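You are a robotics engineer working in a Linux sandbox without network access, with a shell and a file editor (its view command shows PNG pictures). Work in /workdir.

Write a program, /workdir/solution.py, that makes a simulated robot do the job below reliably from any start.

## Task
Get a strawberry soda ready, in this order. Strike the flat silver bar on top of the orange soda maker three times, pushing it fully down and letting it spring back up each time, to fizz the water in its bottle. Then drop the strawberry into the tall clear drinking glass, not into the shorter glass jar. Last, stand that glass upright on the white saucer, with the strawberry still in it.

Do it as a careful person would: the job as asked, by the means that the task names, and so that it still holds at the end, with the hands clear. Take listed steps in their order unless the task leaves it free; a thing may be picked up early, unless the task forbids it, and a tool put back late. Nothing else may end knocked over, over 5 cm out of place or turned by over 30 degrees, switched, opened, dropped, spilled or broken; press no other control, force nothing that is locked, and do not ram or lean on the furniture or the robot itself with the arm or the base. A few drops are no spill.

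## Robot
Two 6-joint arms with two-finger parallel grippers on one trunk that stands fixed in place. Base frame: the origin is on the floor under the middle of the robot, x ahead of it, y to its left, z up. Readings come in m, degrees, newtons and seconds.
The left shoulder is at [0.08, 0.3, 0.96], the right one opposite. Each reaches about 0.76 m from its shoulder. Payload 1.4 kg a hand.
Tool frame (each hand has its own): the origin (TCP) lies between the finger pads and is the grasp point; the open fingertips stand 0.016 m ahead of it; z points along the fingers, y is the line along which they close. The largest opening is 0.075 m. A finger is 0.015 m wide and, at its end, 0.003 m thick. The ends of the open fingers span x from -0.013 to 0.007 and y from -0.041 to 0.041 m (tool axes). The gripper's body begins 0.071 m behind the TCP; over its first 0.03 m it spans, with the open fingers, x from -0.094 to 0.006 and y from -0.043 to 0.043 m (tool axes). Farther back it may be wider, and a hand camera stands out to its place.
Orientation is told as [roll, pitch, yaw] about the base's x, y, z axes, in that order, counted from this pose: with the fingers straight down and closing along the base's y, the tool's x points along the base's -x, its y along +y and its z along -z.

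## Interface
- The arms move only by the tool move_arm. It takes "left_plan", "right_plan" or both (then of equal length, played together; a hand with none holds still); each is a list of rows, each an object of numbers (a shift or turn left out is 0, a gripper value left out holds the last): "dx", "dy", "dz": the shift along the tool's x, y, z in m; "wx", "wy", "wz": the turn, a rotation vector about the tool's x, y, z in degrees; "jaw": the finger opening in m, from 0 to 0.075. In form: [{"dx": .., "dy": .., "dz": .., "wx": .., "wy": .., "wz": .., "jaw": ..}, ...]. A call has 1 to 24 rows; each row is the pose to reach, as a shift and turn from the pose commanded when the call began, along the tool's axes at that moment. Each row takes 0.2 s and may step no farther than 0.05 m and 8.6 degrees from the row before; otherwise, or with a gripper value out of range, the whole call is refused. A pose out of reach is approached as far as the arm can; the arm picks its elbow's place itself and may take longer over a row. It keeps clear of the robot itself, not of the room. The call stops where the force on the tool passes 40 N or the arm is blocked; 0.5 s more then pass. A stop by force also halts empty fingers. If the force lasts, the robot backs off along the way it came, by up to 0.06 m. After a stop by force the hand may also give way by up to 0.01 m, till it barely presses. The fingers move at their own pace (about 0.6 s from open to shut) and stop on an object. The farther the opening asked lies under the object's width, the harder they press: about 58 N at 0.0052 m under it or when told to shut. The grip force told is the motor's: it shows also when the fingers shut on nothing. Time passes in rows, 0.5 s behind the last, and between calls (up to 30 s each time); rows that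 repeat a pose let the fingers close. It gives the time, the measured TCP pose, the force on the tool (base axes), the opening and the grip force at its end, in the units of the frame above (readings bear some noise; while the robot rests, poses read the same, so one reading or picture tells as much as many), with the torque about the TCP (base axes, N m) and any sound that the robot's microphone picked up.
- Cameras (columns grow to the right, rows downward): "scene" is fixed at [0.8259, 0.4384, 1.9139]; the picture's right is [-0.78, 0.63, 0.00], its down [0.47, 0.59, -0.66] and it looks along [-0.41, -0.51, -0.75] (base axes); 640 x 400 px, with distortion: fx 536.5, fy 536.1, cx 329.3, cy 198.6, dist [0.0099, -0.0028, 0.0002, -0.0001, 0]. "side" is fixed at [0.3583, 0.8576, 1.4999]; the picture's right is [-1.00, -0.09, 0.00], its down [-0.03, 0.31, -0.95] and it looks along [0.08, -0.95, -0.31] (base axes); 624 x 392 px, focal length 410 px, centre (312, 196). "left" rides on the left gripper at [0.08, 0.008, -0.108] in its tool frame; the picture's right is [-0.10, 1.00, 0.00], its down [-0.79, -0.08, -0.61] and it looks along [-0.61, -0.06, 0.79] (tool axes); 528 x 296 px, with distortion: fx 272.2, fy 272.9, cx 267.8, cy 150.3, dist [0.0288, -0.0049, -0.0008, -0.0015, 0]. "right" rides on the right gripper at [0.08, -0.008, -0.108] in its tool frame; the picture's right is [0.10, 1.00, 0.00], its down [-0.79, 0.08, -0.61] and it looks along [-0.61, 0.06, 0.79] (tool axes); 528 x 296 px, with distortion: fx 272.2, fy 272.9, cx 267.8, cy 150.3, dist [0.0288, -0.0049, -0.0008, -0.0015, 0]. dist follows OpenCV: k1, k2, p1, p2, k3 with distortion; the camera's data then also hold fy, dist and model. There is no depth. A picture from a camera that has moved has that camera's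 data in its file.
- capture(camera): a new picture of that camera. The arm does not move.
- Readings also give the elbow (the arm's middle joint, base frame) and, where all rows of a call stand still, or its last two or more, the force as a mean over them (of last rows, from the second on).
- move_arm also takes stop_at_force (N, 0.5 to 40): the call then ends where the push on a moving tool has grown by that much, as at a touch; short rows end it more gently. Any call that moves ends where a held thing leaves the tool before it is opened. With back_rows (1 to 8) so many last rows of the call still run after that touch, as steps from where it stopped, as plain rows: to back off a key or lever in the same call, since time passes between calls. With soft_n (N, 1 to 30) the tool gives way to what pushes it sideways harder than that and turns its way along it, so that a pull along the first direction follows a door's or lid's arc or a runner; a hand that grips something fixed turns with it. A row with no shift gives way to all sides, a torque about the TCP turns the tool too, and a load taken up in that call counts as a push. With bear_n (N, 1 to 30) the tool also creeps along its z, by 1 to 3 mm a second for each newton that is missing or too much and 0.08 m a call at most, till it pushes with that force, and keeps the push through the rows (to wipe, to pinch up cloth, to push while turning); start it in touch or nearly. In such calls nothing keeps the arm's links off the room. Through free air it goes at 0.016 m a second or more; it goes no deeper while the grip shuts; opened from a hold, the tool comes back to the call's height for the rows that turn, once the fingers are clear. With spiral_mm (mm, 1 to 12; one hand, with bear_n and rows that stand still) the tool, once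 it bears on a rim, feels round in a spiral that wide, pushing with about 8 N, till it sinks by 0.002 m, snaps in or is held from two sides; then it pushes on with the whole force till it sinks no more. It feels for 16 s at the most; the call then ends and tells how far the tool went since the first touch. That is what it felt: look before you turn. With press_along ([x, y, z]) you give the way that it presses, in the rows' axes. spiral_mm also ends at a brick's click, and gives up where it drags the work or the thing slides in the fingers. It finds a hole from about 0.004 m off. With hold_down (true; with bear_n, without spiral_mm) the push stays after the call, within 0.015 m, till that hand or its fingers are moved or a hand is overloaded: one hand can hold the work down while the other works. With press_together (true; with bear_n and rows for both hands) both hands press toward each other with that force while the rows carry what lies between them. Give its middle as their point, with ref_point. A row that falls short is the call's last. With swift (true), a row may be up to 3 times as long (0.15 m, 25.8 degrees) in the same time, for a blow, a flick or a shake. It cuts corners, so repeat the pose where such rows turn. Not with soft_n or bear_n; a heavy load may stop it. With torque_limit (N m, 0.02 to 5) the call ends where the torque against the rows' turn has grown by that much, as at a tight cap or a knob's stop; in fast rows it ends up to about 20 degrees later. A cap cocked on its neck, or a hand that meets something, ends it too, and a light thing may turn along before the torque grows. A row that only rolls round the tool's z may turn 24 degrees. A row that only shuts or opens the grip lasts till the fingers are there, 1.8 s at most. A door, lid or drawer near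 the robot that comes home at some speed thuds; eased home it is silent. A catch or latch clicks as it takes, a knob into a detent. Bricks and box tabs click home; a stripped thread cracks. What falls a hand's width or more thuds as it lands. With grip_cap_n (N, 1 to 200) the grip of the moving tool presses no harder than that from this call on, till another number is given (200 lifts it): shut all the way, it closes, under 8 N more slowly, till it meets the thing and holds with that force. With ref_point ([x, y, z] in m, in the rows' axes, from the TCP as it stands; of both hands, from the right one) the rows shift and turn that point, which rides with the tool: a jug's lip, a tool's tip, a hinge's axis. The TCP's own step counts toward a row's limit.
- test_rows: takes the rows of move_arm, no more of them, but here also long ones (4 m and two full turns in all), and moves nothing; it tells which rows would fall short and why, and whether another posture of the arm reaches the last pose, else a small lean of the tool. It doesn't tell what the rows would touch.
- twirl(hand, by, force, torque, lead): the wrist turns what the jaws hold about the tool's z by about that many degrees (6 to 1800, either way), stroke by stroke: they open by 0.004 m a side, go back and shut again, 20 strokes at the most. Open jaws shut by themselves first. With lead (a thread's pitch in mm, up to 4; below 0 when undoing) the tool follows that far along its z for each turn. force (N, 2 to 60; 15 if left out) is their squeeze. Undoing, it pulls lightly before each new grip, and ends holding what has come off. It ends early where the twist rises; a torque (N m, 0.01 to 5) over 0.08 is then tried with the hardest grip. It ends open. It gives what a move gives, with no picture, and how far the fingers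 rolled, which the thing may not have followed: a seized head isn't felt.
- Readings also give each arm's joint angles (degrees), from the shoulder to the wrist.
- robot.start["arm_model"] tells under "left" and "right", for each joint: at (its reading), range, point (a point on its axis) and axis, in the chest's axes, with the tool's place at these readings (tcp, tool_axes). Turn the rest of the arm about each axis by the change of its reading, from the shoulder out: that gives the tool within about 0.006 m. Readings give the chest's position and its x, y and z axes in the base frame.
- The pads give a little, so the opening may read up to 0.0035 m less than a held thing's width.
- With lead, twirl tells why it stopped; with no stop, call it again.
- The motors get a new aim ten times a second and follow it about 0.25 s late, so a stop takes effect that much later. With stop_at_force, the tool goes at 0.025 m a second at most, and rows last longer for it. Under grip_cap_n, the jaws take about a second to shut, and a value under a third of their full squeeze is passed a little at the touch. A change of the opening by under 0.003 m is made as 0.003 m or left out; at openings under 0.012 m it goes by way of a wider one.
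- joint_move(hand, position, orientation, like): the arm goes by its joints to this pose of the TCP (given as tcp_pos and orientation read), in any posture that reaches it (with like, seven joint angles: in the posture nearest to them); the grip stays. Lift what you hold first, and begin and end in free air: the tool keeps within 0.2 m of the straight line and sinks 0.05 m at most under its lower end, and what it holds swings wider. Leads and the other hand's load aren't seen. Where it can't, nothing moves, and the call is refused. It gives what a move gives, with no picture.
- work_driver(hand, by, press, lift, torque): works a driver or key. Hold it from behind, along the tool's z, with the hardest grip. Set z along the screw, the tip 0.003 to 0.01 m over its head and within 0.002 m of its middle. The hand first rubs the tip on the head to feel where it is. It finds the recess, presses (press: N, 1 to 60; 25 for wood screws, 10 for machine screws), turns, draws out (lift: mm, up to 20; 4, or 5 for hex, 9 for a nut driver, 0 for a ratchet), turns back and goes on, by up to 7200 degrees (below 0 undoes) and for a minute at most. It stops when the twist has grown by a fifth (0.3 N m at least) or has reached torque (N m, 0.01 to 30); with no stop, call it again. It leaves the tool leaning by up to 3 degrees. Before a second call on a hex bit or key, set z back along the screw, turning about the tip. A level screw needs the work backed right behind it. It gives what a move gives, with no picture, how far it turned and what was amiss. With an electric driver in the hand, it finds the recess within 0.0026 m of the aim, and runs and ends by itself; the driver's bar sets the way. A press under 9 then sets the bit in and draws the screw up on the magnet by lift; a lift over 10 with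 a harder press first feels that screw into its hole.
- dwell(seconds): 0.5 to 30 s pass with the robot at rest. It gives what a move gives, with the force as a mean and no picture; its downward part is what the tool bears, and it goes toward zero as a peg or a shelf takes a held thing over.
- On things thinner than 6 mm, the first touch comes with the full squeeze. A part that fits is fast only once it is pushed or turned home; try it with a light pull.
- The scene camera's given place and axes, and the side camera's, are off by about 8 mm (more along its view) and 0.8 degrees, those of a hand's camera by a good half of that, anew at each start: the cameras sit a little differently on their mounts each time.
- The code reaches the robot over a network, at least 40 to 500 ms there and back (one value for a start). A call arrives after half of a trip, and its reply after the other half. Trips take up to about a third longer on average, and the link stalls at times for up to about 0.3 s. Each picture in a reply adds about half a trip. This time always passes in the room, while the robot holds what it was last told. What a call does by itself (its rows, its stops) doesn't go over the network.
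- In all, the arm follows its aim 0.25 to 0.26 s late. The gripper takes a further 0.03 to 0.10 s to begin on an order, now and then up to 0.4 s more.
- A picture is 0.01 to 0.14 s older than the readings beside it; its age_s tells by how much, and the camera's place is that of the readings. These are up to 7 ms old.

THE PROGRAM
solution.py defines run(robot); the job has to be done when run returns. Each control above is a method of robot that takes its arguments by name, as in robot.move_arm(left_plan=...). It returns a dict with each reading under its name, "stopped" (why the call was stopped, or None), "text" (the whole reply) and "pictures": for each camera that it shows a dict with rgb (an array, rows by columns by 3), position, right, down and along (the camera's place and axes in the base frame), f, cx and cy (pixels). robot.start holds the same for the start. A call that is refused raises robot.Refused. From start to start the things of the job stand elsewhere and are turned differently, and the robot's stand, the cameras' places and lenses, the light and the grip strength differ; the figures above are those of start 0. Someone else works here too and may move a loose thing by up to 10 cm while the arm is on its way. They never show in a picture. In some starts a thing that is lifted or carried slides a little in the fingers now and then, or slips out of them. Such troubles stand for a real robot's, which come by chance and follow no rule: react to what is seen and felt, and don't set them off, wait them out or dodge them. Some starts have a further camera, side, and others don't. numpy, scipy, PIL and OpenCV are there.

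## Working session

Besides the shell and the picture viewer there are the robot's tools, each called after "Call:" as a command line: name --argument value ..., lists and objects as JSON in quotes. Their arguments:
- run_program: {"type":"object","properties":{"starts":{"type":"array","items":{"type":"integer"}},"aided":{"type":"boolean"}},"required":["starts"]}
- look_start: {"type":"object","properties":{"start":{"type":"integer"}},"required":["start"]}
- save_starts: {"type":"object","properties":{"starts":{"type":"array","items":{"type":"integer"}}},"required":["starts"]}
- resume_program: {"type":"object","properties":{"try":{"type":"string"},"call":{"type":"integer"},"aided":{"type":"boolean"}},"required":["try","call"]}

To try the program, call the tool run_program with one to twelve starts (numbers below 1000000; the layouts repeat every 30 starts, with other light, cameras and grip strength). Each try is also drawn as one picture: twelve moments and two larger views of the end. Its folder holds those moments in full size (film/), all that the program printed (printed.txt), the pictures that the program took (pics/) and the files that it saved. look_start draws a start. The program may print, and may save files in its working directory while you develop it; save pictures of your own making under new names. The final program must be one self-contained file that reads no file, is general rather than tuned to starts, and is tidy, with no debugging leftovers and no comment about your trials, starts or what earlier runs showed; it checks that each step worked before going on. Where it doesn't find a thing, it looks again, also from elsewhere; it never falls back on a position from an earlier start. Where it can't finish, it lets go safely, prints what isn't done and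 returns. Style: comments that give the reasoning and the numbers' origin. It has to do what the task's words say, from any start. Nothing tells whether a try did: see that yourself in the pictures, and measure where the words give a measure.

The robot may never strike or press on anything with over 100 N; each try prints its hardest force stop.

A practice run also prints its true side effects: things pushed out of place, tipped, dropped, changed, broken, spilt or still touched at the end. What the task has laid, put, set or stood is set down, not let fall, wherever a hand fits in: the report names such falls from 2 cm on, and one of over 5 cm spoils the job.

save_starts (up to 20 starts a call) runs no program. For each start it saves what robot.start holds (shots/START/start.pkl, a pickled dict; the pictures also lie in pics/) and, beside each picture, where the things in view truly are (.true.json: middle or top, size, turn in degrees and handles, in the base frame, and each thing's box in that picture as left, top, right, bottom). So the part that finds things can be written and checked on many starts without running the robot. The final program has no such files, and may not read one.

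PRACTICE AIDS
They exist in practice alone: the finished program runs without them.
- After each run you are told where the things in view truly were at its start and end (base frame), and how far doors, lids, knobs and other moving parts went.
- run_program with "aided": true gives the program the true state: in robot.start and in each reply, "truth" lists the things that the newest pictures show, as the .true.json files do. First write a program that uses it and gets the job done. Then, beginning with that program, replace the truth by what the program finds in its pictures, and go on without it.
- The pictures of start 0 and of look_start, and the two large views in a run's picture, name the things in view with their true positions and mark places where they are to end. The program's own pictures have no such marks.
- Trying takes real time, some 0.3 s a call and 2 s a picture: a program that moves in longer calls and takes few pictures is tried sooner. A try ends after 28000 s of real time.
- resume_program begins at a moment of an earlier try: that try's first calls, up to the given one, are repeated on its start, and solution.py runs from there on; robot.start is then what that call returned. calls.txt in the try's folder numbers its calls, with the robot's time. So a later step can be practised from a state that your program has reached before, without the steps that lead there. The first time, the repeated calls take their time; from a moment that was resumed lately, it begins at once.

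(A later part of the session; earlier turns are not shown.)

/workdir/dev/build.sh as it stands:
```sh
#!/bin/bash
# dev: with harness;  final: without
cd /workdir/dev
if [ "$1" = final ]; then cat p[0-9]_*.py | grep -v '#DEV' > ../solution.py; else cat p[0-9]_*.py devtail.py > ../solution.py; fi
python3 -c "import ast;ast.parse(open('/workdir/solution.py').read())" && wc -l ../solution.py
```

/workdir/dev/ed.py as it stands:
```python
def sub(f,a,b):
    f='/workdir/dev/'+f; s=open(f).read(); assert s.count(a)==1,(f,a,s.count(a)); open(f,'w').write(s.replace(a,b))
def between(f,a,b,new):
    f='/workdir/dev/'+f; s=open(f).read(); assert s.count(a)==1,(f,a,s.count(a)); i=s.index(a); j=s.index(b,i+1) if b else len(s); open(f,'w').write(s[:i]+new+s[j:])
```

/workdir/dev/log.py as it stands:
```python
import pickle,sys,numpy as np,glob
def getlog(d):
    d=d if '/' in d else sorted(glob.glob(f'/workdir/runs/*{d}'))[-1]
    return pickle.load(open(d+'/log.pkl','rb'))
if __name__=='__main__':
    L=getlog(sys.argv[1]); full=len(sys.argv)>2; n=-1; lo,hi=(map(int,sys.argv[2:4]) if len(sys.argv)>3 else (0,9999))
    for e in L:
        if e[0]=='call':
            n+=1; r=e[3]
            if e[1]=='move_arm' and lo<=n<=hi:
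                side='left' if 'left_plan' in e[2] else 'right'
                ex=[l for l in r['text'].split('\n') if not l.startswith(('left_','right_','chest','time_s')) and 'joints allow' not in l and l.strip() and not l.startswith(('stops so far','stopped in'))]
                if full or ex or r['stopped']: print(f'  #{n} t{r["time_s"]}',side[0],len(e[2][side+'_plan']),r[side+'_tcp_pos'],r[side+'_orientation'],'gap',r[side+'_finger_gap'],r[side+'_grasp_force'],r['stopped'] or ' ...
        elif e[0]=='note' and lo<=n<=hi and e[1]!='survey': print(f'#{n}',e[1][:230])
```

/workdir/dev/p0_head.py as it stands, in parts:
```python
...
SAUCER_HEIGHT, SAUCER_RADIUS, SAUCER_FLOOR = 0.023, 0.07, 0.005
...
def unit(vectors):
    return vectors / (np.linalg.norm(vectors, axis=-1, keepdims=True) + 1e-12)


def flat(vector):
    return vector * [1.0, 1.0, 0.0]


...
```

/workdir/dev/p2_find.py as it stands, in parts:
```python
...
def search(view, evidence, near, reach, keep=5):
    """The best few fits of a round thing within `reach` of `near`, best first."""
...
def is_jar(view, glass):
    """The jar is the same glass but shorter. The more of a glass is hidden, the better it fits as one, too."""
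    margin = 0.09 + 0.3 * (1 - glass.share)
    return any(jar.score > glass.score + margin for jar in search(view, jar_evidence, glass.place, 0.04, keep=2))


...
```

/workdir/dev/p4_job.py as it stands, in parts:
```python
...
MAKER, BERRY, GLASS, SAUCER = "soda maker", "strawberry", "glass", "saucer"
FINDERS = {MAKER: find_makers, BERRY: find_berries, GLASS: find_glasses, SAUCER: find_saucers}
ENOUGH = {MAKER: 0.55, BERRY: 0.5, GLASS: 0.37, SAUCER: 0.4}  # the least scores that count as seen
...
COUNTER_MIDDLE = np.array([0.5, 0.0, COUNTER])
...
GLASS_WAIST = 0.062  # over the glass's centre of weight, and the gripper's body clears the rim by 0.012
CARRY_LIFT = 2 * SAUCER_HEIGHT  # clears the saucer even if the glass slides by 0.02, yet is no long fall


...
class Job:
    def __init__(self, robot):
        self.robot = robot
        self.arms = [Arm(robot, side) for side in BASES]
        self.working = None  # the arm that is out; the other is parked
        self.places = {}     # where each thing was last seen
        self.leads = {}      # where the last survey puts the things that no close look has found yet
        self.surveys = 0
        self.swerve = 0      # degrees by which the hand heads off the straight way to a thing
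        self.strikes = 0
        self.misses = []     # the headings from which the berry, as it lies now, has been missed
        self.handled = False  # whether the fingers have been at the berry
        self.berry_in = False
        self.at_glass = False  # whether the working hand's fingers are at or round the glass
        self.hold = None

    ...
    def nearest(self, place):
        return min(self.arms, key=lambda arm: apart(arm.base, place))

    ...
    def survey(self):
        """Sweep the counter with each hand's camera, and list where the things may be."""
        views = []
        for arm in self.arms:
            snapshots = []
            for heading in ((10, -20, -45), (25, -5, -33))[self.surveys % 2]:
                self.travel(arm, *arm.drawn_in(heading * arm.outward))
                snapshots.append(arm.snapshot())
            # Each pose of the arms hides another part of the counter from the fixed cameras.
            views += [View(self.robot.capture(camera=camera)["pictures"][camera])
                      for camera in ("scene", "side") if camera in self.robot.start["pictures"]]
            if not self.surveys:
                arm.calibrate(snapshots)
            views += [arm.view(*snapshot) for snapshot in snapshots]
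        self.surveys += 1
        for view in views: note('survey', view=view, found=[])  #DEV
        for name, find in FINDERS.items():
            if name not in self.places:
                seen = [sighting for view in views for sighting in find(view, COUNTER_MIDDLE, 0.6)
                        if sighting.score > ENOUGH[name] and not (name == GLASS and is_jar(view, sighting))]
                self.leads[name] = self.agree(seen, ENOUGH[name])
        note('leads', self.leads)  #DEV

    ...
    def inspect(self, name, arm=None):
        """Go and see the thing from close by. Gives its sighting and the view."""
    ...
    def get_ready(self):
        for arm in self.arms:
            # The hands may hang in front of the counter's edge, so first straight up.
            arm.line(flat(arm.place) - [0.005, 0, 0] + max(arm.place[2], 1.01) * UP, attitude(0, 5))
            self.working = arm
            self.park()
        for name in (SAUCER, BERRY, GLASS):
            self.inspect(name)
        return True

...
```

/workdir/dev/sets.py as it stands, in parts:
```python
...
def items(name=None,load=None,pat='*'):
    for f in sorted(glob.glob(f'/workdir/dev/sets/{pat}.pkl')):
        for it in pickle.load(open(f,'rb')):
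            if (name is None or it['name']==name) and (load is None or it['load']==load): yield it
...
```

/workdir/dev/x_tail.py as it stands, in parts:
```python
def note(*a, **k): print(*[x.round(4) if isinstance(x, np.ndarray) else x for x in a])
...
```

```bash
cd /workdir/dev && python3 log.py 032_start47 72 176 | grep -v "^  #" | cut -c1-260; python3 log.py 032_start47 153 172 | grep "^  #" | cut -c1-150
```

```text
#75 glass [[[0.3770, 0.1640, 0.8990], 0.1600, 1.0000], [[0.4100, 0.1690, 0.8970], 0.0700, 0.9900]] true [0.218, 0.751, 0.032]
#77 glass [[[0.2690, 0.2000, 0.8860], 0.2000, 0.8300], [[0.2600, 0.2030, 0.8950], 0.1500, 0.7500]] true [0.218, 0.751, 0.032]
#95 leads {glass: [[0.7151, 0.3523, 0.89], [0.5888, -0.2837, 0.89]]}
#99 glass [[[0.7210, 0.4490, 0.8880], 0.1000, 0.7200], [[0.7180, 0.4500, 0.8890], 0.1000, 0.7100]] true [0.218, 0.751, 0.032]
#103 glass [[[0.5950, -0.2790, 0.9590], 0.3200, 1.0000], [[0.7380, -0.2820, 0.8700], 0.3700, 1.0000]] true [0.218, 0.751, 0.032]
#123 leads {glass: [[0.7249, -0.2905, 0.89], [0.6873, 0.325, 0.89]]}
#125 glass [[[0.6720, -0.2720, 0.9060], 0.3800, 1.0000], [[0.6720, -0.2720, 0.9060], 0.3800, 1.0000]] true [0.218, 0.751, 0.032]
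#127 glass [[[0.6710, -0.2730, 0.9070], 0.4000, 1.0000], [[0.6380, -0.2830, 0.9270], 0.3400, 1.0000]] true [0.218, 0.751, 0.032]
#129 strawberry [[[0.4100, 0.2380, 0.8850], 0.7800, 1.0000]] true [0.405, 0.244, 0.905]
#129 berry plan right [56.9164, 45.0000] 56.9164
#132 strawberry [[[0.4090, 0.2410, 0.8900], 0.7500, 1.0000]] true [0.405, 0.244, 0.905]
#135 strawberry [[[0.4080, 0.2410, 0.8920], 0.7200, 1.0000]] true [0.405, 0.244, 0.905]
#143 lowest [0.0014, 0.002, -0.0012] -0.0101
#151 straddle [0.0017, 0.0011, 0.0006]
#152 strawberry gap 0.0254
#156 glass [[[0.6700, -0.2720, 0.9060], 0.2700, 0.6400], [[0.6690, -0.2720, 0.9060], 0.2700, 0.6400]] true [0.218, 0.751, 0.032]
#160 SETBACK stopped in row 3 (right hand): the force on the tool passed its limit at 40 N (the readings are from after the stop); the commanded pose is now the measured one
#162 glass [[[0.7140, -0.3020, 0.8870], 0.4200, 0.9000], [[0.6960, -0.3040, 0.9030], 0.3900, 0.8300]] true [0.218, 0.751, 0.032]
#164 glass [[[0.7070, -0.2980, 0.8990], 0.3100, 0.6600], [[0.7080, -0.2970, 0.8980], 0.3000, 0.6600]] true [0.218, 0.751, 0.032]
#171 SETBACK stopped in row 2 (right hand): the force on the tool passed its limit at 40 N (the readings are from after the stop); the commanded pose is now the measured one
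#173 glass [[[0.7220, -0.3210, 0.9090], 0.3100, 0.8400], [[0.6680, -0.3370, 0.9480], 0.2700, 0.7000]] true [0.218, 0.751, 0.032]
#175 glass [[[0.7410, -0.3290, 0.8950], 0.1700, 0.3700], [[0.6180, -0.3070, 0.8960], 0.1000, 0.8700]] true [0.218, 0.751, 0.032]
  #153 t228.5 r 3 [0.407, 0.2374, 0.9408] [0.0, -45.7, 57.0] gap 0.0254 2.7  
  #154 t230.2 r 5 [0.4084, 0.2361, 1.0419] [0.3, -59.0, 56.6] gap 0.0254 2.4  
  #155 t234.8 r 20 [0.5529, -0.32, 1.0604] [0.1, -35.4, 22.2] gap 0.0254 2.0  
  #157 t237.6 r 5 [0.6333, -0.3076, 1.0672] [5.0, -53.0, 11.9] gap 0.0242 6.3  
  #158 t239.3 r 3 [0.6582, -0.3203, 1.066] [2.2, -53.4, 6.5] gap 0.025 7.4  
  #159 t241.0 r 3 [0.6607, -0.3162, 1.069] [-6.5, -53.9, 10.4] gap 0.0218 9.1  ['heard: click']
  #160 t242.3 r 3 [0.6441, -0.3229, 1.0678] [-12.2, -50.1, 9.2] gap 0.0195 16.8 stopped in row 3 (right hand): the force on the tool passed its limit 
  #161 t243.9 r 5 [0.575, -0.3099, 1.0474] [-0.2, -38.9, 24.9] gap 0.0203 7.5  
  #163 t245.7 r 2 [0.5737, -0.3502, 1.045] [0.4, -40.8, 21.2] gap 0.0203 7.5  
  #165 t248.3 r 6 [0.6585, -0.3139, 1.065] [9.5, -55.7, 10.1] gap 0.0203 6.2  
  #166 t249.3 r 3 [0.6756, -0.3284, 1.0585] [7.9, -54.7, 8.2] gap 0.0203 7.8  ['right hand out of reach, approached as far as the arm can: row 2 (row 
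  #167 t250.1 r 2 [0.6793, -0.3303, 1.0685] [6.4, -56.6, 9.0] gap 0.0203 6.9  ['right hand out of reach, approached as far as the arm can: row 1 (row 
  #168 t250.9 r 2 [0.6792, -0.3302, 1.0607] [6.8, -55.6, 8.7] gap 0.0203 6.8  ['right hand out of reach, approached as far as the arm can: row 1 (row 
  #169 t251.7 r 2 [0.6823, -0.3323, 1.0608] [5.1, -56.1, 10.0] gap 0.0203 6.8  ['right hand out of reach, approached as far as the arm can: row 1 (row
  #170 t252.5 r 2 [0.6861, -0.3348, 1.0604] [3.6, -56.7, 10.5] gap 0.0203 6.7  ['right hand out of reach, approached as far as the arm can: row 1 (row
  #171 t253.4 r 2 [0.677, -0.3367, 1.0353] [4.1, -51.6, 8.9] gap 0.0203 7.7 stopped in row 2 (right hand): the force on the tool passed its limit at 4
  #172 t254.8 r 4 [0.569, -0.3541, 1.0614] [-2.4, -44.7, 22.2] gap 0.0203 7.2  
```

```bash
cd /workdir/dev && cat > t62.py <<'EOF'
from log import *
import os,re
E=[];F=[];X={}
for d in sorted(glob.glob('/workdir/runs/0[1-3]*_*')):
    if not os.path.exists(d+'/log.pkl') or '032_' in d: continue
    try: L=getlog(d)
    except Exception: continue
    T={t['name']:t for t in L[0][3].get('truth',[])}
    if 'soda maker lever' not in T: continue
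    mx=T['soda maker lever']['centre'][0]+0.014
    for e in L:
        if e[0]=='note' and e[1].startswith('leads'):
            m=re.search(r'soda maker: \[\[([-\d.]+)',e[1])
            if m: E.append(float(m.group(1))-mx)
        if e[0]=='spot' and e[3]:
            if e[1]=='soda maker': F.append(e[3][0]['place'][0]-mx)
        if e[0]=='call':
            for t in e[3].get('truth',[]):
                if t['name'] in('water glass','saucer','strawberry'): X.setdefault(t['name'],set()).add((round(t['centre'][0]-mx,2),d.split('/')[-1]))
print('lead',len(E),np.percentile(E,[0,5,50,95,100]).round(3)); print('spot',len(F),np.percentile(F,[0,5,50,95,100]).round(3))
for k,v in X.items(): print(k,sorted(v)[-6:])
EOF
python3 t62.py
```

```text
lead 72 [-0.032 -0.019 -0.004  0.014  0.039]
spot 118 [-0.014 -0.006  0.01   0.023  0.031]
strawberry [(-0.15, '011_start12'), (-0.15, '012_start22'), (-0.15, '012_start27'), (-0.14, '012_start27'), (-0.13, '012_start27'), (-0.12, '012_start27')]
water glass [(-0.19, '021_start37'), (-0.18, '021_start37'), (-0.17, '012_start27'), (-0.16, '012_start22'), (-0.15, '012_start27'), (-0.14, '012_start27')]
saucer [(-0.2, '012_start22'), (-0.2, '012_start25'), (-0.2, '014_start25'), (-0.2, '021_start34'), (-0.19, '029_start32'), (-0.18, '029_start32')]
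```

```bash
cd /workdir/dev && cat > t63.py <<'EOF'
from t54 import *
H=[];R_=[]
for d in sorted(glob.glob('/workdir/runs/0[23]*_*')):
    if not os.path.exists(d+'/log.pkl') or '032_' in d: continue
    L=getlog(d); n=-1; held=None; T={}; seq=[]
    for e in L:
        if e[0]=='call':
            n+=1; r=e[3]; T.update({t['name']:t for t in r.get('truth',[])})
            if held and e[1]=='move_arm':
                g=np.array(T['water glass']['centre']); s=np.array(T['saucer']['centre']); seq.append((round((g[2]-0.945)*1000),round(np.linalg.norm((g-s)[:2])*1000)))
        elif e[0]=='note' and e[1].startswith('glass gap'): held=n; seq=[]
        elif e[0]=='note' and held and e[1].startswith(('lower','SETBACK')):
            held=None
            if seq[-1][1]<25: print(d.split('/')[-1][:12].ljust(12),' '.join(f'{a}' + ('*' if 25<b<105 else '') for a,b in seq))
EOF
python3 t63.py
```

```text
020_start1   19 41 51 46 44 43 43* 44* 43 35 31 15 8
020_start12  15 40 52 45 49 46 48 42* 45* 39 36 32 14 8
020_start12  27 47 51 35 26 17
020_start15  19 33 46 53 48 46 47 46 44* 41 36 33 17 9
020_start2   23 42 54 45 47 45 46 43 43 40* 38 28 6 5
020_start26  34 43 48 50 46 45 46 43* 43* 44 21 19 27 34 32 16 7
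020_start28  30 41 50 45 47 45 45 42 42* 38* 40 23 20 22 23 26 19 17
020_start29  29 32 43 50 48 48 45 47 45 43 43* 40 39 31 13 7
020_start3   29 33 38 58 43 47 44* 43 37 35 29 29 32 23 17
021_start34  24 38 49 47 42 42 43* 41* 39 32 30 14 7
021_start35  16 41 50 41 43* 40 32 34 28 14 8
021_start37  15 40 51 53 49 44 45 43* 41 35 29 13 8
021_start38  31 35 39 51 46 45* 43 31 23 22
021_start40  25 41 39 47 49 45 47 45 45 45* 44 42 32 18 11
021_start43  23 41 56 46 46* 46* 45 33 33 17 11
022_start40  28 39 37 44 44 44 46 41 41 41* 41 40 29 15 8
022_start43  21 42 53 45 49 46* 46* 41 28 31 17 10
```

```bash
cd /workdir/dev && cat > /tmp/e.py <<'EOF'
import sys; sys.path.insert(0,'/workdir/dev')
from ed import *
f='p4_job.py'
sub(f,'''CARRY_LIFT = 2 * SAUCER_HEIGHT  # clears the saucer even if the glass slides by 0.02, yet is no long fall
''','''CARRY_LIFT = SAUCER_HEIGHT + 0.015  # clears the saucer, yet a glass that slides right down is still held
''')
sub(f,'''        self.leads = {}      # where the last survey puts the things that no close look has found yet
''','''        self.sought = set(FINDERS)  # the things that are yet to be found, or found again
        self.leads = {}      # where the last survey puts those
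''')
between(f,'''        for name, find in FINDERS.items():''','''        note('leads\'''','''        for name in self.sought:
            seen = [sighting for view in views for sighting in FINDERS[name](view, COUNTER_MIDDLE, 0.6)
                    if sighting.score > ENOUGH[name] and self.may_be(name, view, sighting)]
            self.leads[name] = self.agree(seen, ENOUGH[name])
''')
sub(f,'''    @staticmethod
    def agree(''','''    def in_front(self, name, place):
        """Loose things stand before the row of appliances, whose jugs and bottles look much like the glass."""
        return name == MAKER or MAKER in self.sought or place[0] < self.places[MAKER][0] - 0.12

    def may_be(self, name, view, sighting):
        """Rule out look-alikes. A glass that is seen again where it just was needn't be told from the jar."""
        return self.in_front(name, sighting.place) and not (name == GLASS and name in self.sought
                                                            and is_jar(view, sighting))

    @staticmethod
    def agree(''')
sub(f,'''        found = FINDERS[name](view, near, reach)
        if name == GLASS and name not in self.places:
            found = [glass for glass in found if not is_jar(view, glass)]
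''','''        found = [sighting for sighting in FINDERS[name](view, near, reach) if self.may_be(name, view, sighting)]
''')
sub(f,'''        self.places[name] = found[0].place
        return found[0]
''','''        self.places[name] = found[0].place
        self.sought.discard(name)
        return found[0]
''')
between(f,'''        last = self.places.get(name)
''','''    def inspect(self''','''        last = self.places.get(name)
        if last is not None:
            yield last
            yield last - 0.08 * unit(flat(last - self.nearest(last).base))  # it may lie under the hand
        for _ in range(2):
            self.sought.add(name)
            if name not in self.leads:
                self.survey()
            for lead in self.leads.pop(name):
                self.sought.add(name)
                if self.in_front(name, lead):
                    yield lead

''')
sub(f,'for name in (SAUCER, BERRY, GLASS):','for name in (MAKER, SAUCER, BERRY, GLASS):')
EOF
python3 /tmp/e.py && ./build.sh && sed -n 55,75p p4_job.py
```

```text
1363 ../solution.py
class Job:
    def __init__(self, robot):
        self.robot = robot
        self.arms = [Arm(robot, side) for side in BASES]
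        self.working = None  # the arm that is out; the other is parked
        self.places = {}     # where each thing was last seen
        self.sought = set(FINDERS)  # the things that are yet to be found, or found again
        self.leads = {}      # where the last survey puts those
        self.surveys = 0
        self.swerve = 0      # degrees by which the hand heads off the straight way to a thing
        self.strikes = 0
        self.misses = []     # the headings from which the berry, as it lies now, has been missed
        self.handled = False  # whether the fingers have been at the berry
        self.berry_in = False
        self.at_glass = False  # whether the working hand's fingers are at or round the glass
        self.hold = None

    # Getting about

    def rise(self, arm):
        for _ in range(2):
```

Call:
run_program --starts '[49,50,51,52,53,54,55,56]' --aided true

```text
start 49: the program ran to its end; ended at 226 s after 175 calls; force stops 0; side effects: none; picture: runs/033_start49/film.png
truly, at the start (base frame, m): soda maker lever middle [0.716, 0.02, 1.245], turned to -0.0 degrees (shut 0.0, open 8.0); strawberry middle [0.451, -0.078, 0.905], turned -75.0 degrees; water glass middle [0.393, -0.178, 0.945], turned 9.0 degrees; saucer middle [0.434, 0.175, 0.902], turned 28.0 degrees; scrub brush middle [0.46, 0.44, 0.925], turned 90.0 degrees; spoon drawer middle [0.551, -0.335, 0.748], slid to 0.0 (shut 0.0, open 0.359); utensil drawer middle [0.55, 0.25, 0.748], slid to 0.0 (shut 0.0, open 0.359); ice bin middle [0.66, -0.344, 0.965], turned -90.0 degrees; ice maker water jug middle [0.659, -0.456, 0.995], turned -90.0 degrees; filtered water jug middle [0.715, 0.3, 0.964], turned -90.0 degrees; gravity water filter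 middle [0.73, 0.3, 0.989], turned -90.0 degrees; berry bowl middle [0.48, -0.7, 0.916], turned 90.0 degrees; wrap drawer middle [0.545, 0.25, 0.518], slid to 0.0 (shut 0.0, open 0.359); ice maker button middle [0.626, -0.46, 1.15], slid to -0.0 (shut 0.0, open 0.004)
truly, at the end (base frame, m): soda maker lever middle [0.716, 0.02, 1.245], turned to -0.0 degrees (shut 0.0, open 8.0); strawberry middle [0.425, 0.174, 0.92], turned -69.0 degrees; water glass middle [0.438, 0.176, 0.95], turned 46.0 degrees; saucer middle [0.434, 0.175, 0.902], turned 28.0 degrees; scrub brush middle [0.46, 0.44, 0.925], turned 90.0 degrees; ice maker button middle [0.626, -0.46, 1.15], slid to -0.0 (shut 0.0, open 0.004); berry bowl middle [0.48, -0.7, 0.916], turned 90.0 degrees; ice maker water jug middle [0.659, -0.456, 0.995], turned -90.0 degrees; ice bin middle [0.66, -0.344, 0.965], turned -90.0 degrees
truly, parts that move: soda maker lever turns from 0 (shut) to 8 (open) degrees: -0 at the start, -0 to 7.3 on the way, -0 at the end; spoon drawer slides from 0 (shut) to 359 (open) mm: 0 at the start, 0 to 0 on the way, 0 at the end; utensil drawer slides from 0 (shut) to 359 (open) mm: 0 at the start, 0 to 0 on the way, 0 at the end; wrap drawer slides from 0 (shut) to 359 (open) mm: 0 at the start, 0 to 0 on the way, 0 at the end; ice maker button slides from 0 (shut) to 4 (open) mm: -0 at the start, -0 to -0 on the way, -0 at the end; water filter tap turns from 0 (shut) to 90 (open) degrees: -0 at the start, -0 to -0 on the way, -0 at the end; yogurt maker button slides from 0 (shut) to 4 (open) mm: -0 at the start, -0 to -0 on the way, -0 at the end; soda maker seal slides from 0 (shut) to 8 (open) mm: -0 at the start, -0 to 6.8 on the way, -0 at the end
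cpu 56

start 50: the program ran to its end; ended at 212 s after 165 calls; force stops 0; side effects: none; picture: runs/033_start50/film.png
truly, at the start (base frame, m): soda maker lever middle [0.666, -0.03, 1.245], turned to -0.0 degrees (shut 0.0, open 8.0); strawberry middle [0.437, -0.009, 0.905], turned 101.0 degrees; water glass middle [0.431, -0.117, 0.945], turned 21.0 degrees; saucer middle [0.397, 0.204, 0.902], turned 101.0 degrees; scrub brush middle [0.41, 0.39, 0.925], turned 90.0 degrees; yogurt jar middle [0.48, 0.53, 0.933], turned -90.0 degrees; ice maker button middle [0.576, -0.51, 1.15], slid to -0.0 (shut 0.0, open 0.004); utensil drawer middle [0.5, 0.2, 0.748], slid to 0.0 (shut 0.0, open 0.359); berry bowl middle [0.43, -0.75, 0.916], turned 90.0 degrees; filtered water jug middle [0.665, 0.25, 0.964], turned -90.0 degrees; ice maker water jug middle [0.609, -0.506, 0.995], turned -90.0 degrees; gravity water filter middle [0.68, 0.25, 0.989], turned -90.0 degrees; water filter crock middle [0.68, 0.25, 1.143], turned -90.0 degrees; spoon drawer middle [0.501, -0.385, 0.748], slid to 0.0 (shut 0.0, open 0.359); ice bin middle [0.61, -0.394, 0.965], turned -90.0 degrees; yogurt starter cup middle [0.45, 0.69, 0.92], turned 90.0 degrees
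truly, at the end (base frame, m): soda maker lever middle [0.666, -0.03, 1.245], turned to -0.0 degrees (shut 0.0, open 8.0); strawberry middle [0.407, 0.214, 0.921], turned 153.0 degrees; water glass middle [0.402, 0.201, 0.95], turned 53.0 degrees; saucer middle [0.397, 0.204, 0.902], turned 101.0 degrees; scrub brush middle [0.41, 0.39, 0.925], turned 90.0 degrees; yogurt jar middle [0.48, 0.53, 0.933], turned -90.0 degrees; ice maker button middle [0.576, -0.51, 1.15], slid to -0.0 (shut 0.0, open 0.004); yogurt starter cup middle [0.45, 0.69, 0.92], turned 90.0 degrees; yogurt maker button middle [0.588, 0.48, 0.934], slid to -0.0 (shut 0.0, open 0.004); ice maker water jug middle [0.609, -0.506, 0.995], turned -90.0 degrees; ice bin middle [0.61, -0.394, 0.965], turned -90.0 degrees; berry bowl middle [0.43, -0.75, 0.916], turned 90.0 degrees; spoon drawer middle [0.501, -0.385, 0.748], slid to 0.0 (shut 0.0, open 0.359); yogurt maker lid middle [0.677, 0.53, 1.025], turned to -0.0 degrees (shut 0.0, open 100.0)
truly, parts that move: soda maker lever turns from 0 (shut) to 8 (open) degrees: -0 at the start, -0 to 7.3 on the way, -0 at the end; ice maker button slides from 0 (shut) to 4 (open) mm: -0 at the start, -0 to -0 on the way, -0 at the end; utensil drawer slides from 0 (shut) to 359 (open) mm: 0 at the start, 0 to 0 on the way, 0 at the end; spoon drawer slides from 0 (shut) to 359 (open) mm: 0 at the start, 0 to 0 on the way, 0 at the end; yogurt maker lid turns from 0 (shut) to 100 (open) degrees: -0 at the start, -0 to -0 on the way, -0 at the end; yogurt maker button slides from 0 (shut) to 4 (open) mm: -0 at the start, -0 to -0 on the way, -0 at the end; soda maker seal slides from 0 (shut) to 8 (open) mm: -0 at the start, -0 to 6.8 on the way, -0 at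 the end; water filter tap turns from 0 (shut) to 90 (open) degrees: -0 at the start, -0 to -0 on the way, -0 at the end
cpu 55

start 51: the program ran to its end; ended at 274 s after 200 calls; force stops 0; side effects: none; picture: runs/033_start51/film.png
truly, at the start (base frame, m): soda maker lever middle [0.766, 0.17, 1.245], turned to -0.0 degrees (shut 0.0, open 8.0); strawberry middle [0.499, 0.22, 0.905], turned 73.0 degrees; water glass middle [0.545, 0.001, 0.945], turned -116.0 degrees; saucer middle [0.508, 0.378, 0.902], turned -122.0 degrees; berry bowl middle [0.53, -0.55, 0.916], turned 90.0 degrees; utensil drawer middle [0.6, 0.4, 0.748], slid to 0.0 (shut 0.0, open 0.359); spoon drawer middle [0.601, -0.185, 0.748], slid to 0.0 (shut 0.0, open 0.359); scrub brush middle [0.51, 0.59, 0.925], turned 90.0 degrees; ice maker water jug middle [0.709, -0.306, 0.995], turned -90.0 degrees; ice bin middle [0.71, -0.194, 0.965], turned -90.0 degrees
truly, at the end (base frame, m): soda maker lever middle [0.767, 0.169, 1.245], turned to -0.0 degrees (shut 0.0, open 8.0); strawberry middle [0.501, 0.383, 0.92], turned 76.0 degrees; water glass middle [0.509, 0.38, 0.95], turned -72.0 degrees; saucer middle [0.508, 0.378, 0.902], turned -123.0 degrees; berry bowl middle [0.53, -0.55, 0.916], turned 90.0 degrees; scrub brush middle [0.51, 0.59, 0.925], turned 90.0 degrees; ice maker button middle [0.676, -0.31, 1.15], slid to -0.0 (shut 0.0, open 0.004)
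truly, parts that move: soda maker lever turns from 0 (shut) to 8 (open) degrees: -0 at the start, -0 to 7.3 on the way, -0 at the end; utensil drawer slides from 0 (shut) to 359 (open) mm: 0 at the start, 0 to 0 on the way, 0 at the end; spoon drawer slides from 0 (shut) to 359 (open) mm: 0 at the start, 0 to 0 on the way, 0 at the end; water filter tap turns from 0 (shut) to 90 (open) degrees: -0 at the start, -0 to -0 on the way, -0 at the end; soda maker seal slides from 0 (shut) to 8 (open) mm: -0 at the start, -0 to 6.8 on the way, -0 at the end; ice maker button slides from 0 (shut) to 4 (open) mm: -0 at the start, -0 to -0 on the way, -0 at the end; wrap drawer slides from 0 (shut) to 359 (open) mm: 0 at the start, 0 to 0 on the way, 0 at the end; yogurt maker button slides from 0 (shut) to 4 (open) mm: -0 at the start, -0 to -0 on the way, -0 at the end
cpu 65

start 52: the program ran to its end; ended at 204 s after 157 calls; force stops 0; side effects: berry broken; picture: runs/033_start52/film.png
truly, at the start (base frame, m): soda maker lever middle [0.716, 0.02, 1.245], turned to -0.0 degrees (shut 0.0, open 8.0); strawberry middle [0.5, -0.026, 0.905], turned -40.0 degrees; water glass middle [0.388, -0.132, 0.945], turned 135.0 degrees; saucer middle [0.518, 0.106, 0.902], turned -1.0 degrees; scrub brush middle [0.46, 0.44, 0.925], turned 90.0 degrees; utensil drawer middle [0.55, 0.25, 0.748], slid to 0.0 (shut 0.0, open 0.359); spoon drawer middle [0.551, -0.335, 0.748], slid to 0.0 (shut 0.0, open 0.359); ice bin middle [0.66, -0.344, 0.965], turned -90.0 degrees; ice maker water jug middle [0.659, -0.456, 0.995], turned -90.0 degrees; filtered water jug middle [0.715, 0.3, 0.964], turned -90.0 degrees; gravity water filter middle [0.73,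 0.3, 0.989], turned -90.0 degrees; berry bowl middle [0.48, -0.7, 0.916], turned 90.0 degrees; wrap drawer middle [0.545, 0.25, 0.518], slid to 0.0 (shut 0.0, open 0.359)
truly, at the end (base frame, m): soda maker lever middle [0.715, 0.015, 1.245], turned to -0.0 degrees (shut 0.0, open 8.0); strawberry middle [0.518, 0.108, 0.919], turned 25.0 degrees; water glass middle [0.516, 0.105, 0.95], turned 175.0 degrees; saucer middle [0.519, 0.106, 0.902], turned -1.0 degrees; berry bowl middle [0.48, -0.7, 0.916], turned 90.0 degrees; ice maker water jug middle [0.659, -0.456, 0.995], turned -90.0 degrees; water filter tap middle [0.68, 0.267, 1.068], turned to -0.0 degrees (shut 0.0, open 90.0)
truly, parts that move: soda maker lever turns from 0 (shut) to 8 (open) degrees: -0 at the start, -0 to 7.3 on the way, -0 at the end; utensil drawer slides from 0 (shut) to 359 (open) mm: 0 at the start, 0 to 0 on the way, 0 at the end; spoon drawer slides from 0 (shut) to 359 (open) mm: 0 at the start, 0 to 0 on the way, 0 at the end; wrap drawer slides from 0 (shut) to 359 (open) mm: 0 at the start, 0 to 0 on the way, 0 at the end; water filter tap turns from 0 (shut) to 90 (open) degrees: -0 at the start, -0 to -0 on the way, -0 at the end; yogurt maker button slides from 0 (shut) to 4 (open) mm: -0 at the start, -0 to -0 on the way, -0 at the end; soda maker seal slides from 0 (shut) to 8 (open) mm: -0 at the start, -0 to 6.8 on the way, -0 at the end; ice maker button slides from 0 (shut) to 4 (open) mm: -0 at the start, -0 to -0 on the way, -0 at the end
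cpu 52

start 53: the program ran to its end; ended at 253 s after 169 calls; force stops 0; side effects: none; picture: runs/033_start53/film.png
truly, at the start (base frame, m): soda maker lever middle [0.716, 0.02, 1.245], turned to -0.0 degrees (shut 0.0, open 8.0); strawberry middle [0.433, -0.004, 0.905], turned 148.0 degrees; water glass middle [0.419, -0.114, 0.945], turned -138.0 degrees; saucer middle [0.486, 0.28, 0.902], turned 180.0 degrees; scrub brush middle [0.46, 0.44, 0.925], turned 90.0 degrees; spoon drawer middle [0.551, -0.335, 0.748], slid to 0.0 (shut 0.0, open 0.359); utensil drawer middle [0.55, 0.25, 0.748], slid to 0.0 (shut 0.0, open 0.359); yogurt jar middle [0.53, 0.58, 0.933], turned -90.0 degrees; ice bin middle [0.66, -0.344, 0.965], turned -90.0 degrees; ice maker water jug middle [0.659, -0.456, 0.995], turned -90.0 degrees; yogurt maker button middle [0.638, 0.53, 0.934], slid to -0.0 (shut 0.0, open 0.004); filtered water jug middle [0.715, 0.3, 0.964], turned -90.0 degrees; gravity water filter middle [0.73, 0.3, 0.989], turned -90.0 degrees; berry bowl middle [0.48, -0.7, 0.916], turned 90.0 degrees; wrap drawer middle [0.545, 0.25, 0.518], slid to 0.0 (shut 0.0, open 0.359); ice maker button middle [0.626, -0.46, 1.15], slid to -0.0 (shut 0.0, open 0.004)
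truly, at the end (base frame, m): soda maker lever middle [0.716, 0.02, 1.245], turned to -0.0 degrees (shut 0.0, open 8.0); strawberry middle [0.498, 0.285, 0.92], turned -130.0 degrees; water glass middle [0.486, 0.278, 0.95], turned -91.0 degrees; saucer middle [0.486, 0.28, 0.902], turned 180.0 degrees; scrub brush middle [0.46, 0.44, 0.925], turned 90.0 degrees; yogurt jar middle [0.53, 0.58, 0.933], turned -90.0 degrees; ice maker button middle [0.626, -0.46, 1.15], slid to -0.0 (shut 0.0, open 0.004); berry bowl middle [0.48, -0.7, 0.916], turned 90.0 degrees; yogurt maker button middle [0.638, 0.53, 0.934], slid to -0.0 (shut 0.0, open 0.004); ice maker water jug middle [0.659, -0.456, 0.995], turned -90.0 degrees; yogurt starter cup middle [0.5, 0.74, 0.92], turned 90.0 degrees
truly, parts that move: soda maker lever turns from 0 (shut) to 8 (open) degrees: -0 at the start, -0 to 7.3 on the way, -0 at the end; spoon drawer slides from 0 (shut) to 359 (open) mm: 0 at the start, 0 to 0 on the way, 0 at the end; utensil drawer slides from 0 (shut) to 359 (open) mm: 0 at the start, 0 to 0 on the way, 0 at the end; yogurt maker button slides from 0 (shut) to 4 (open) mm: -0 at the start, -0 to -0 on the way, -0 at the end; wrap drawer slides from 0 (shut) to 359 (open) mm: 0 at the start, 0 to 0 on the way, 0 at the end; ice maker button slides from 0 (shut) to 4 (open) mm: -0 at the start, -0 to -0 on the way, -0 at the end; water filter tap turns from 0 (shut) to 90 (open) degrees: -0 at the start, -0 to -0 on the way, -0 at the end; soda maker seal slides from 0 (shut) to 8 (open) mm: -0 at the start, -0 to 6.8 on the way, -0 at the end
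cpu 54

start 54: the program ran to its end; ended at 244 s after 168 calls; force stops 0; side effects: none; picture: runs/033_start54/film.png
truly, at the start (base frame, m): soda maker lever middle [0.716, 0.22, 1.245], turned to -0.0 degrees (shut 0.0, open 8.0); strawberry middle [0.467, 0.26, 0.905], turned 102.0 degrees; water glass middle [0.409, 0.087, 0.945], turned 73.0 degrees; saucer middle [0.516, 0.443, 0.902], turned -34.0 degrees; berry bowl middle [0.48, -0.5, 0.916], turned 90.0 degrees; utensil drawer middle [0.55, 0.45, 0.748], slid to 0.0 (shut 0.0, open 0.359); spoon drawer middle [0.551, -0.135, 0.748], slid to 0.0 (shut 0.0, open 0.359); ice maker water jug middle [0.659, -0.256, 0.995], turned -90.0 degrees; scrub brush middle [0.46, 0.64, 0.925], turned 90.0 degrees; soda maker bottle middle [0.68, 0.22, 1.012], turned -90.0 degrees; ice bin middle [0.66, -0.144, 0.965], turned -90.0 degrees; ice maker button middle [0.626, -0.26, 1.15], slid to -0.0 (shut 0.0, open 0.004); water filter tap middle [0.68, 0.467, 1.068], turned to -0.0 degrees (shut 0.0, open 90.0)
truly, at the end (base frame, m): soda maker lever middle [0.716, 0.22, 1.245], turned to -0.0 degrees (shut 0.0, open 8.0); strawberry middle [0.529, 0.451, 0.92], turned 118.0 degrees; water glass middle [0.518, 0.445, 0.95], turned 121.0 degrees; saucer middle [0.516, 0.443, 0.902], turned -34.0 degrees; berry bowl middle [0.48, -0.5, 0.916], turned 90.0 degrees; scrub brush middle [0.46, 0.64, 0.925], turned 90.0 degrees; ice maker button middle [0.626, -0.26, 1.15], slid to -0.0 (shut 0.0, open 0.004); brown egg middle [0.505, -0.731, 0.922], turned 90.0 degrees; water filter tap middle [0.68, 0.467, 1.068], turned to -0.0 degrees (shut 0.0, open 90.0); blender speed dial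 middle [0.657, -0.58, 0.975], turned to 0.0 degrees (shut 0.0, open 120.0)
truly, parts that move: soda maker lever turns from 0 (shut) to 8 (open) degrees: -0 at the start, -0 to 2.3 on the way, -0 at the end; utensil drawer slides from 0 (shut) to 359 (open) mm: 0 at the start, 0 to 0 on the way, 0 at the end; spoon drawer slides from 0 (shut) to 359 (open) mm: 0 at the start, 0 to 0 on the way, 0 at the end; ice maker button slides from 0 (shut) to 4 (open) mm: -0 at the start, -0 to -0 on the way, -0 at the end; water filter tap turns from 0 (shut) to 90 (open) degrees: -0 at the start, -0 to -0 on the way, -0 at the end; soda maker seal slides from 0 (shut) to 8 (open) mm: -0 at the start, -0 to 2.1 on the way, -0 at the end; blender speed dial turns from 0 (shut) to 120 (open) degrees: 0 at the start, 0 to 0 on the way, 0 at the end; yogurt maker button slides from 0 (shut) to 4 (open) mm: -0 at the start, -0 to -0 on the way, -0 at the end
cpu 54

start 55: the program ran to its end; ended at 223 s after 155 calls; force stops 0; side effects: none; picture: runs/033_start55/film.png
truly, at the start (base frame, m): soda maker lever middle [0.766, 0.17, 1.245], turned to -0.0 degrees (shut 0.0, open 8.0); strawberry middle [0.552, 0.246, 0.905], turned -150.0 degrees; water glass middle [0.469, 0.112, 0.945], turned -172.0 degrees; saucer middle [0.583, 0.383, 0.902], turned 3.0 degrees; berry bowl middle [0.53, -0.55, 0.916], turned 90.0 degrees; spoon drawer middle [0.601, -0.185, 0.748], slid to 0.0 (shut 0.0, open 0.359); utensil drawer middle [0.6, 0.4, 0.748], slid to 0.0 (shut 0.0, open 0.359); scrub brush middle [0.51, 0.59, 0.925], turned 90.0 degrees; ice maker water jug middle [0.709, -0.306, 0.995], turned -90.0 degrees; ice bin middle [0.71, -0.194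, 0.965], turned -90.0 degrees
truly, at the end (base frame, m): soda maker lever middle [0.766, 0.17, 1.245], turned to -0.0 degrees (shut 0.0, open 8.0); strawberry middle [0.604, 0.376, 0.921], turned -130.0 degrees; water glass middle [0.589, 0.377, 0.95], turned -142.0 degrees; saucer middle [0.583, 0.383, 0.902], turned 3.0 degrees; berry bowl middle [0.53, -0.55, 0.916], turned 90.0 degrees; scrub brush middle [0.51, 0.59, 0.925], turned 90.0 degrees; ice maker button middle [0.676, -0.31, 1.15], slid to -0.0 (shut 0.0, open 0.004)
truly, parts that move: soda maker lever turns from 0 (shut) to 8 (open) degrees: -0 at the start, -0 to 1.8 on the way, -0 at the end; spoon drawer slides from 0 (shut) to 359 (open) mm: 0 at the start, 0 to 0 on the way, 0 at the end; utensil drawer slides from 0 (shut) to 359 (open) mm: 0 at the start, 0 to 0 on the way, 0 at the end; soda maker seal slides from 0 (shut) to 8 (open) mm: -0 at the start, -0 to 1.7 on the way, -0 at the end; ice maker button slides from 0 (shut) to 4 (open) mm: -0 at the start, -0 to -0 on the way, -0 at the end; water filter tap turns from 0 (shut) to 90 (open) degrees: -0 at the start, -0 to -0 on the way, -0 at the end; yogurt maker button slides from 0 (shut) to 4 (open) mm: -0 at the start, -0 to -0 on the way, -0 at the end; wrap drawer slides from 0 (shut) to 359 (open) mm: 0 at the start, 0 to 0 on the way, 0 at the end
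cpu 51

start 56: the program ran to its end; ended at 266 s after 182 calls; force stops 0; side effects: none; picture: runs/033_start56/film.png
truly, at the start (base frame, m): soda maker lever middle [0.716, 0.02, 1.245], turned to -0.0 degrees (shut 0.0, open 8.0); strawberry middle [0.441, 0.008, 0.905], turned 3.0 degrees; water glass middle [0.436, -0.24, 0.945], turned -96.0 degrees; saucer middle [0.498, 0.148, 0.902], turned 105.0 degrees; scrub brush middle [0.46, 0.44, 0.925], turned 90.0 degrees; spoon drawer middle [0.551, -0.335, 0.748], slid to 0.0 (shut 0.0, open 0.359); utensil drawer middle [0.55, 0.25, 0.748], slid to 0.0 (shut 0.0, open 0.359); yogurt jar middle [0.53, 0.58, 0.933], turned -90.0 degrees; ice bin middle [0.66, -0.344, 0.965], turned -90.0 degrees; ice maker water jug middle [0.659, -0.456, 0.995], turned -90.0 degrees; yogurt maker button middle [0.638, 0.53, 0.934], slid to -0.0 (shut 0.0, open 0.004); filtered water jug middle [0.715, 0.3, 0.964], turned -90.0 degrees; gravity water filter middle [0.73, 0.3, 0.989], turned -90.0 degrees; berry bowl middle [0.48, -0.7, 0.916], turned 90.0 degrees; wrap drawer middle [0.545, 0.25, 0.518], slid to 0.0 (shut 0.0, open 0.359)
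truly, at the end (base frame, m): soda maker lever middle [0.716, 0.02, 1.245], turned to -0.0 degrees (shut 0.0, open 8.0); strawberry middle [0.499, 0.159, 0.92], turned 3.0 degrees; water glass middle [0.502, 0.148, 0.95], turned -43.0 degrees; saucer middle [0.498, 0.148, 0.902], turned 105.0 degrees; scrub brush middle [0.46, 0.44, 0.925], turned 90.0 degrees; yogurt jar middle [0.53, 0.58, 0.933], turned -90.0 degrees; ice maker button middle [0.626, -0.46, 1.15], slid to -0.0 (shut 0.0, open 0.004); berry bowl middle [0.48, -0.7, 0.916], turned 90.0 degrees; ice maker water jug middle [0.659, -0.456, 0.995], turned -90.0 degrees; yogurt maker button middle [0.638, 0.53, 0.934], slid to -0.0 (shut 0.0, open 0.004); ice bin middle [0.66, -0.344, 0.965], turned -90.0 degrees
truly, parts that move: soda maker lever turns from 0 (shut) to 8 (open) degrees: -0 at the start, -0 to 1.7 on the way, -0 at the end; spoon drawer slides from 0 (shut) to 359 (open) mm: 0 at the start, 0 to 0 on the way, 0 at the end; utensil drawer slides from 0 (shut) to 359 (open) mm: 0 at the start, 0 to 0 on the way, 0 at the end; yogurt maker button slides from 0 (shut) to 4 (open) mm: -0 at the start, -0 to -0 on the way, -0 at the end; wrap drawer slides from 0 (shut) to 359 (open) mm: 0 at the start, 0 to 0 on the way, 0 at the end; ice maker button slides from 0 (shut) to 4 (open) mm: -0 at the start, -0 to -0 on the way, -0 at the end; water filter tap turns from 0 (shut) to 90 (open) degrees: -0 at the start, -0 to -0 on the way, -0 at the end; soda maker seal slides from 0 (shut) to 8 (open) mm: -0 at the start, -0 to 1.6 on the way, -0 at the end
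cpu 56
```

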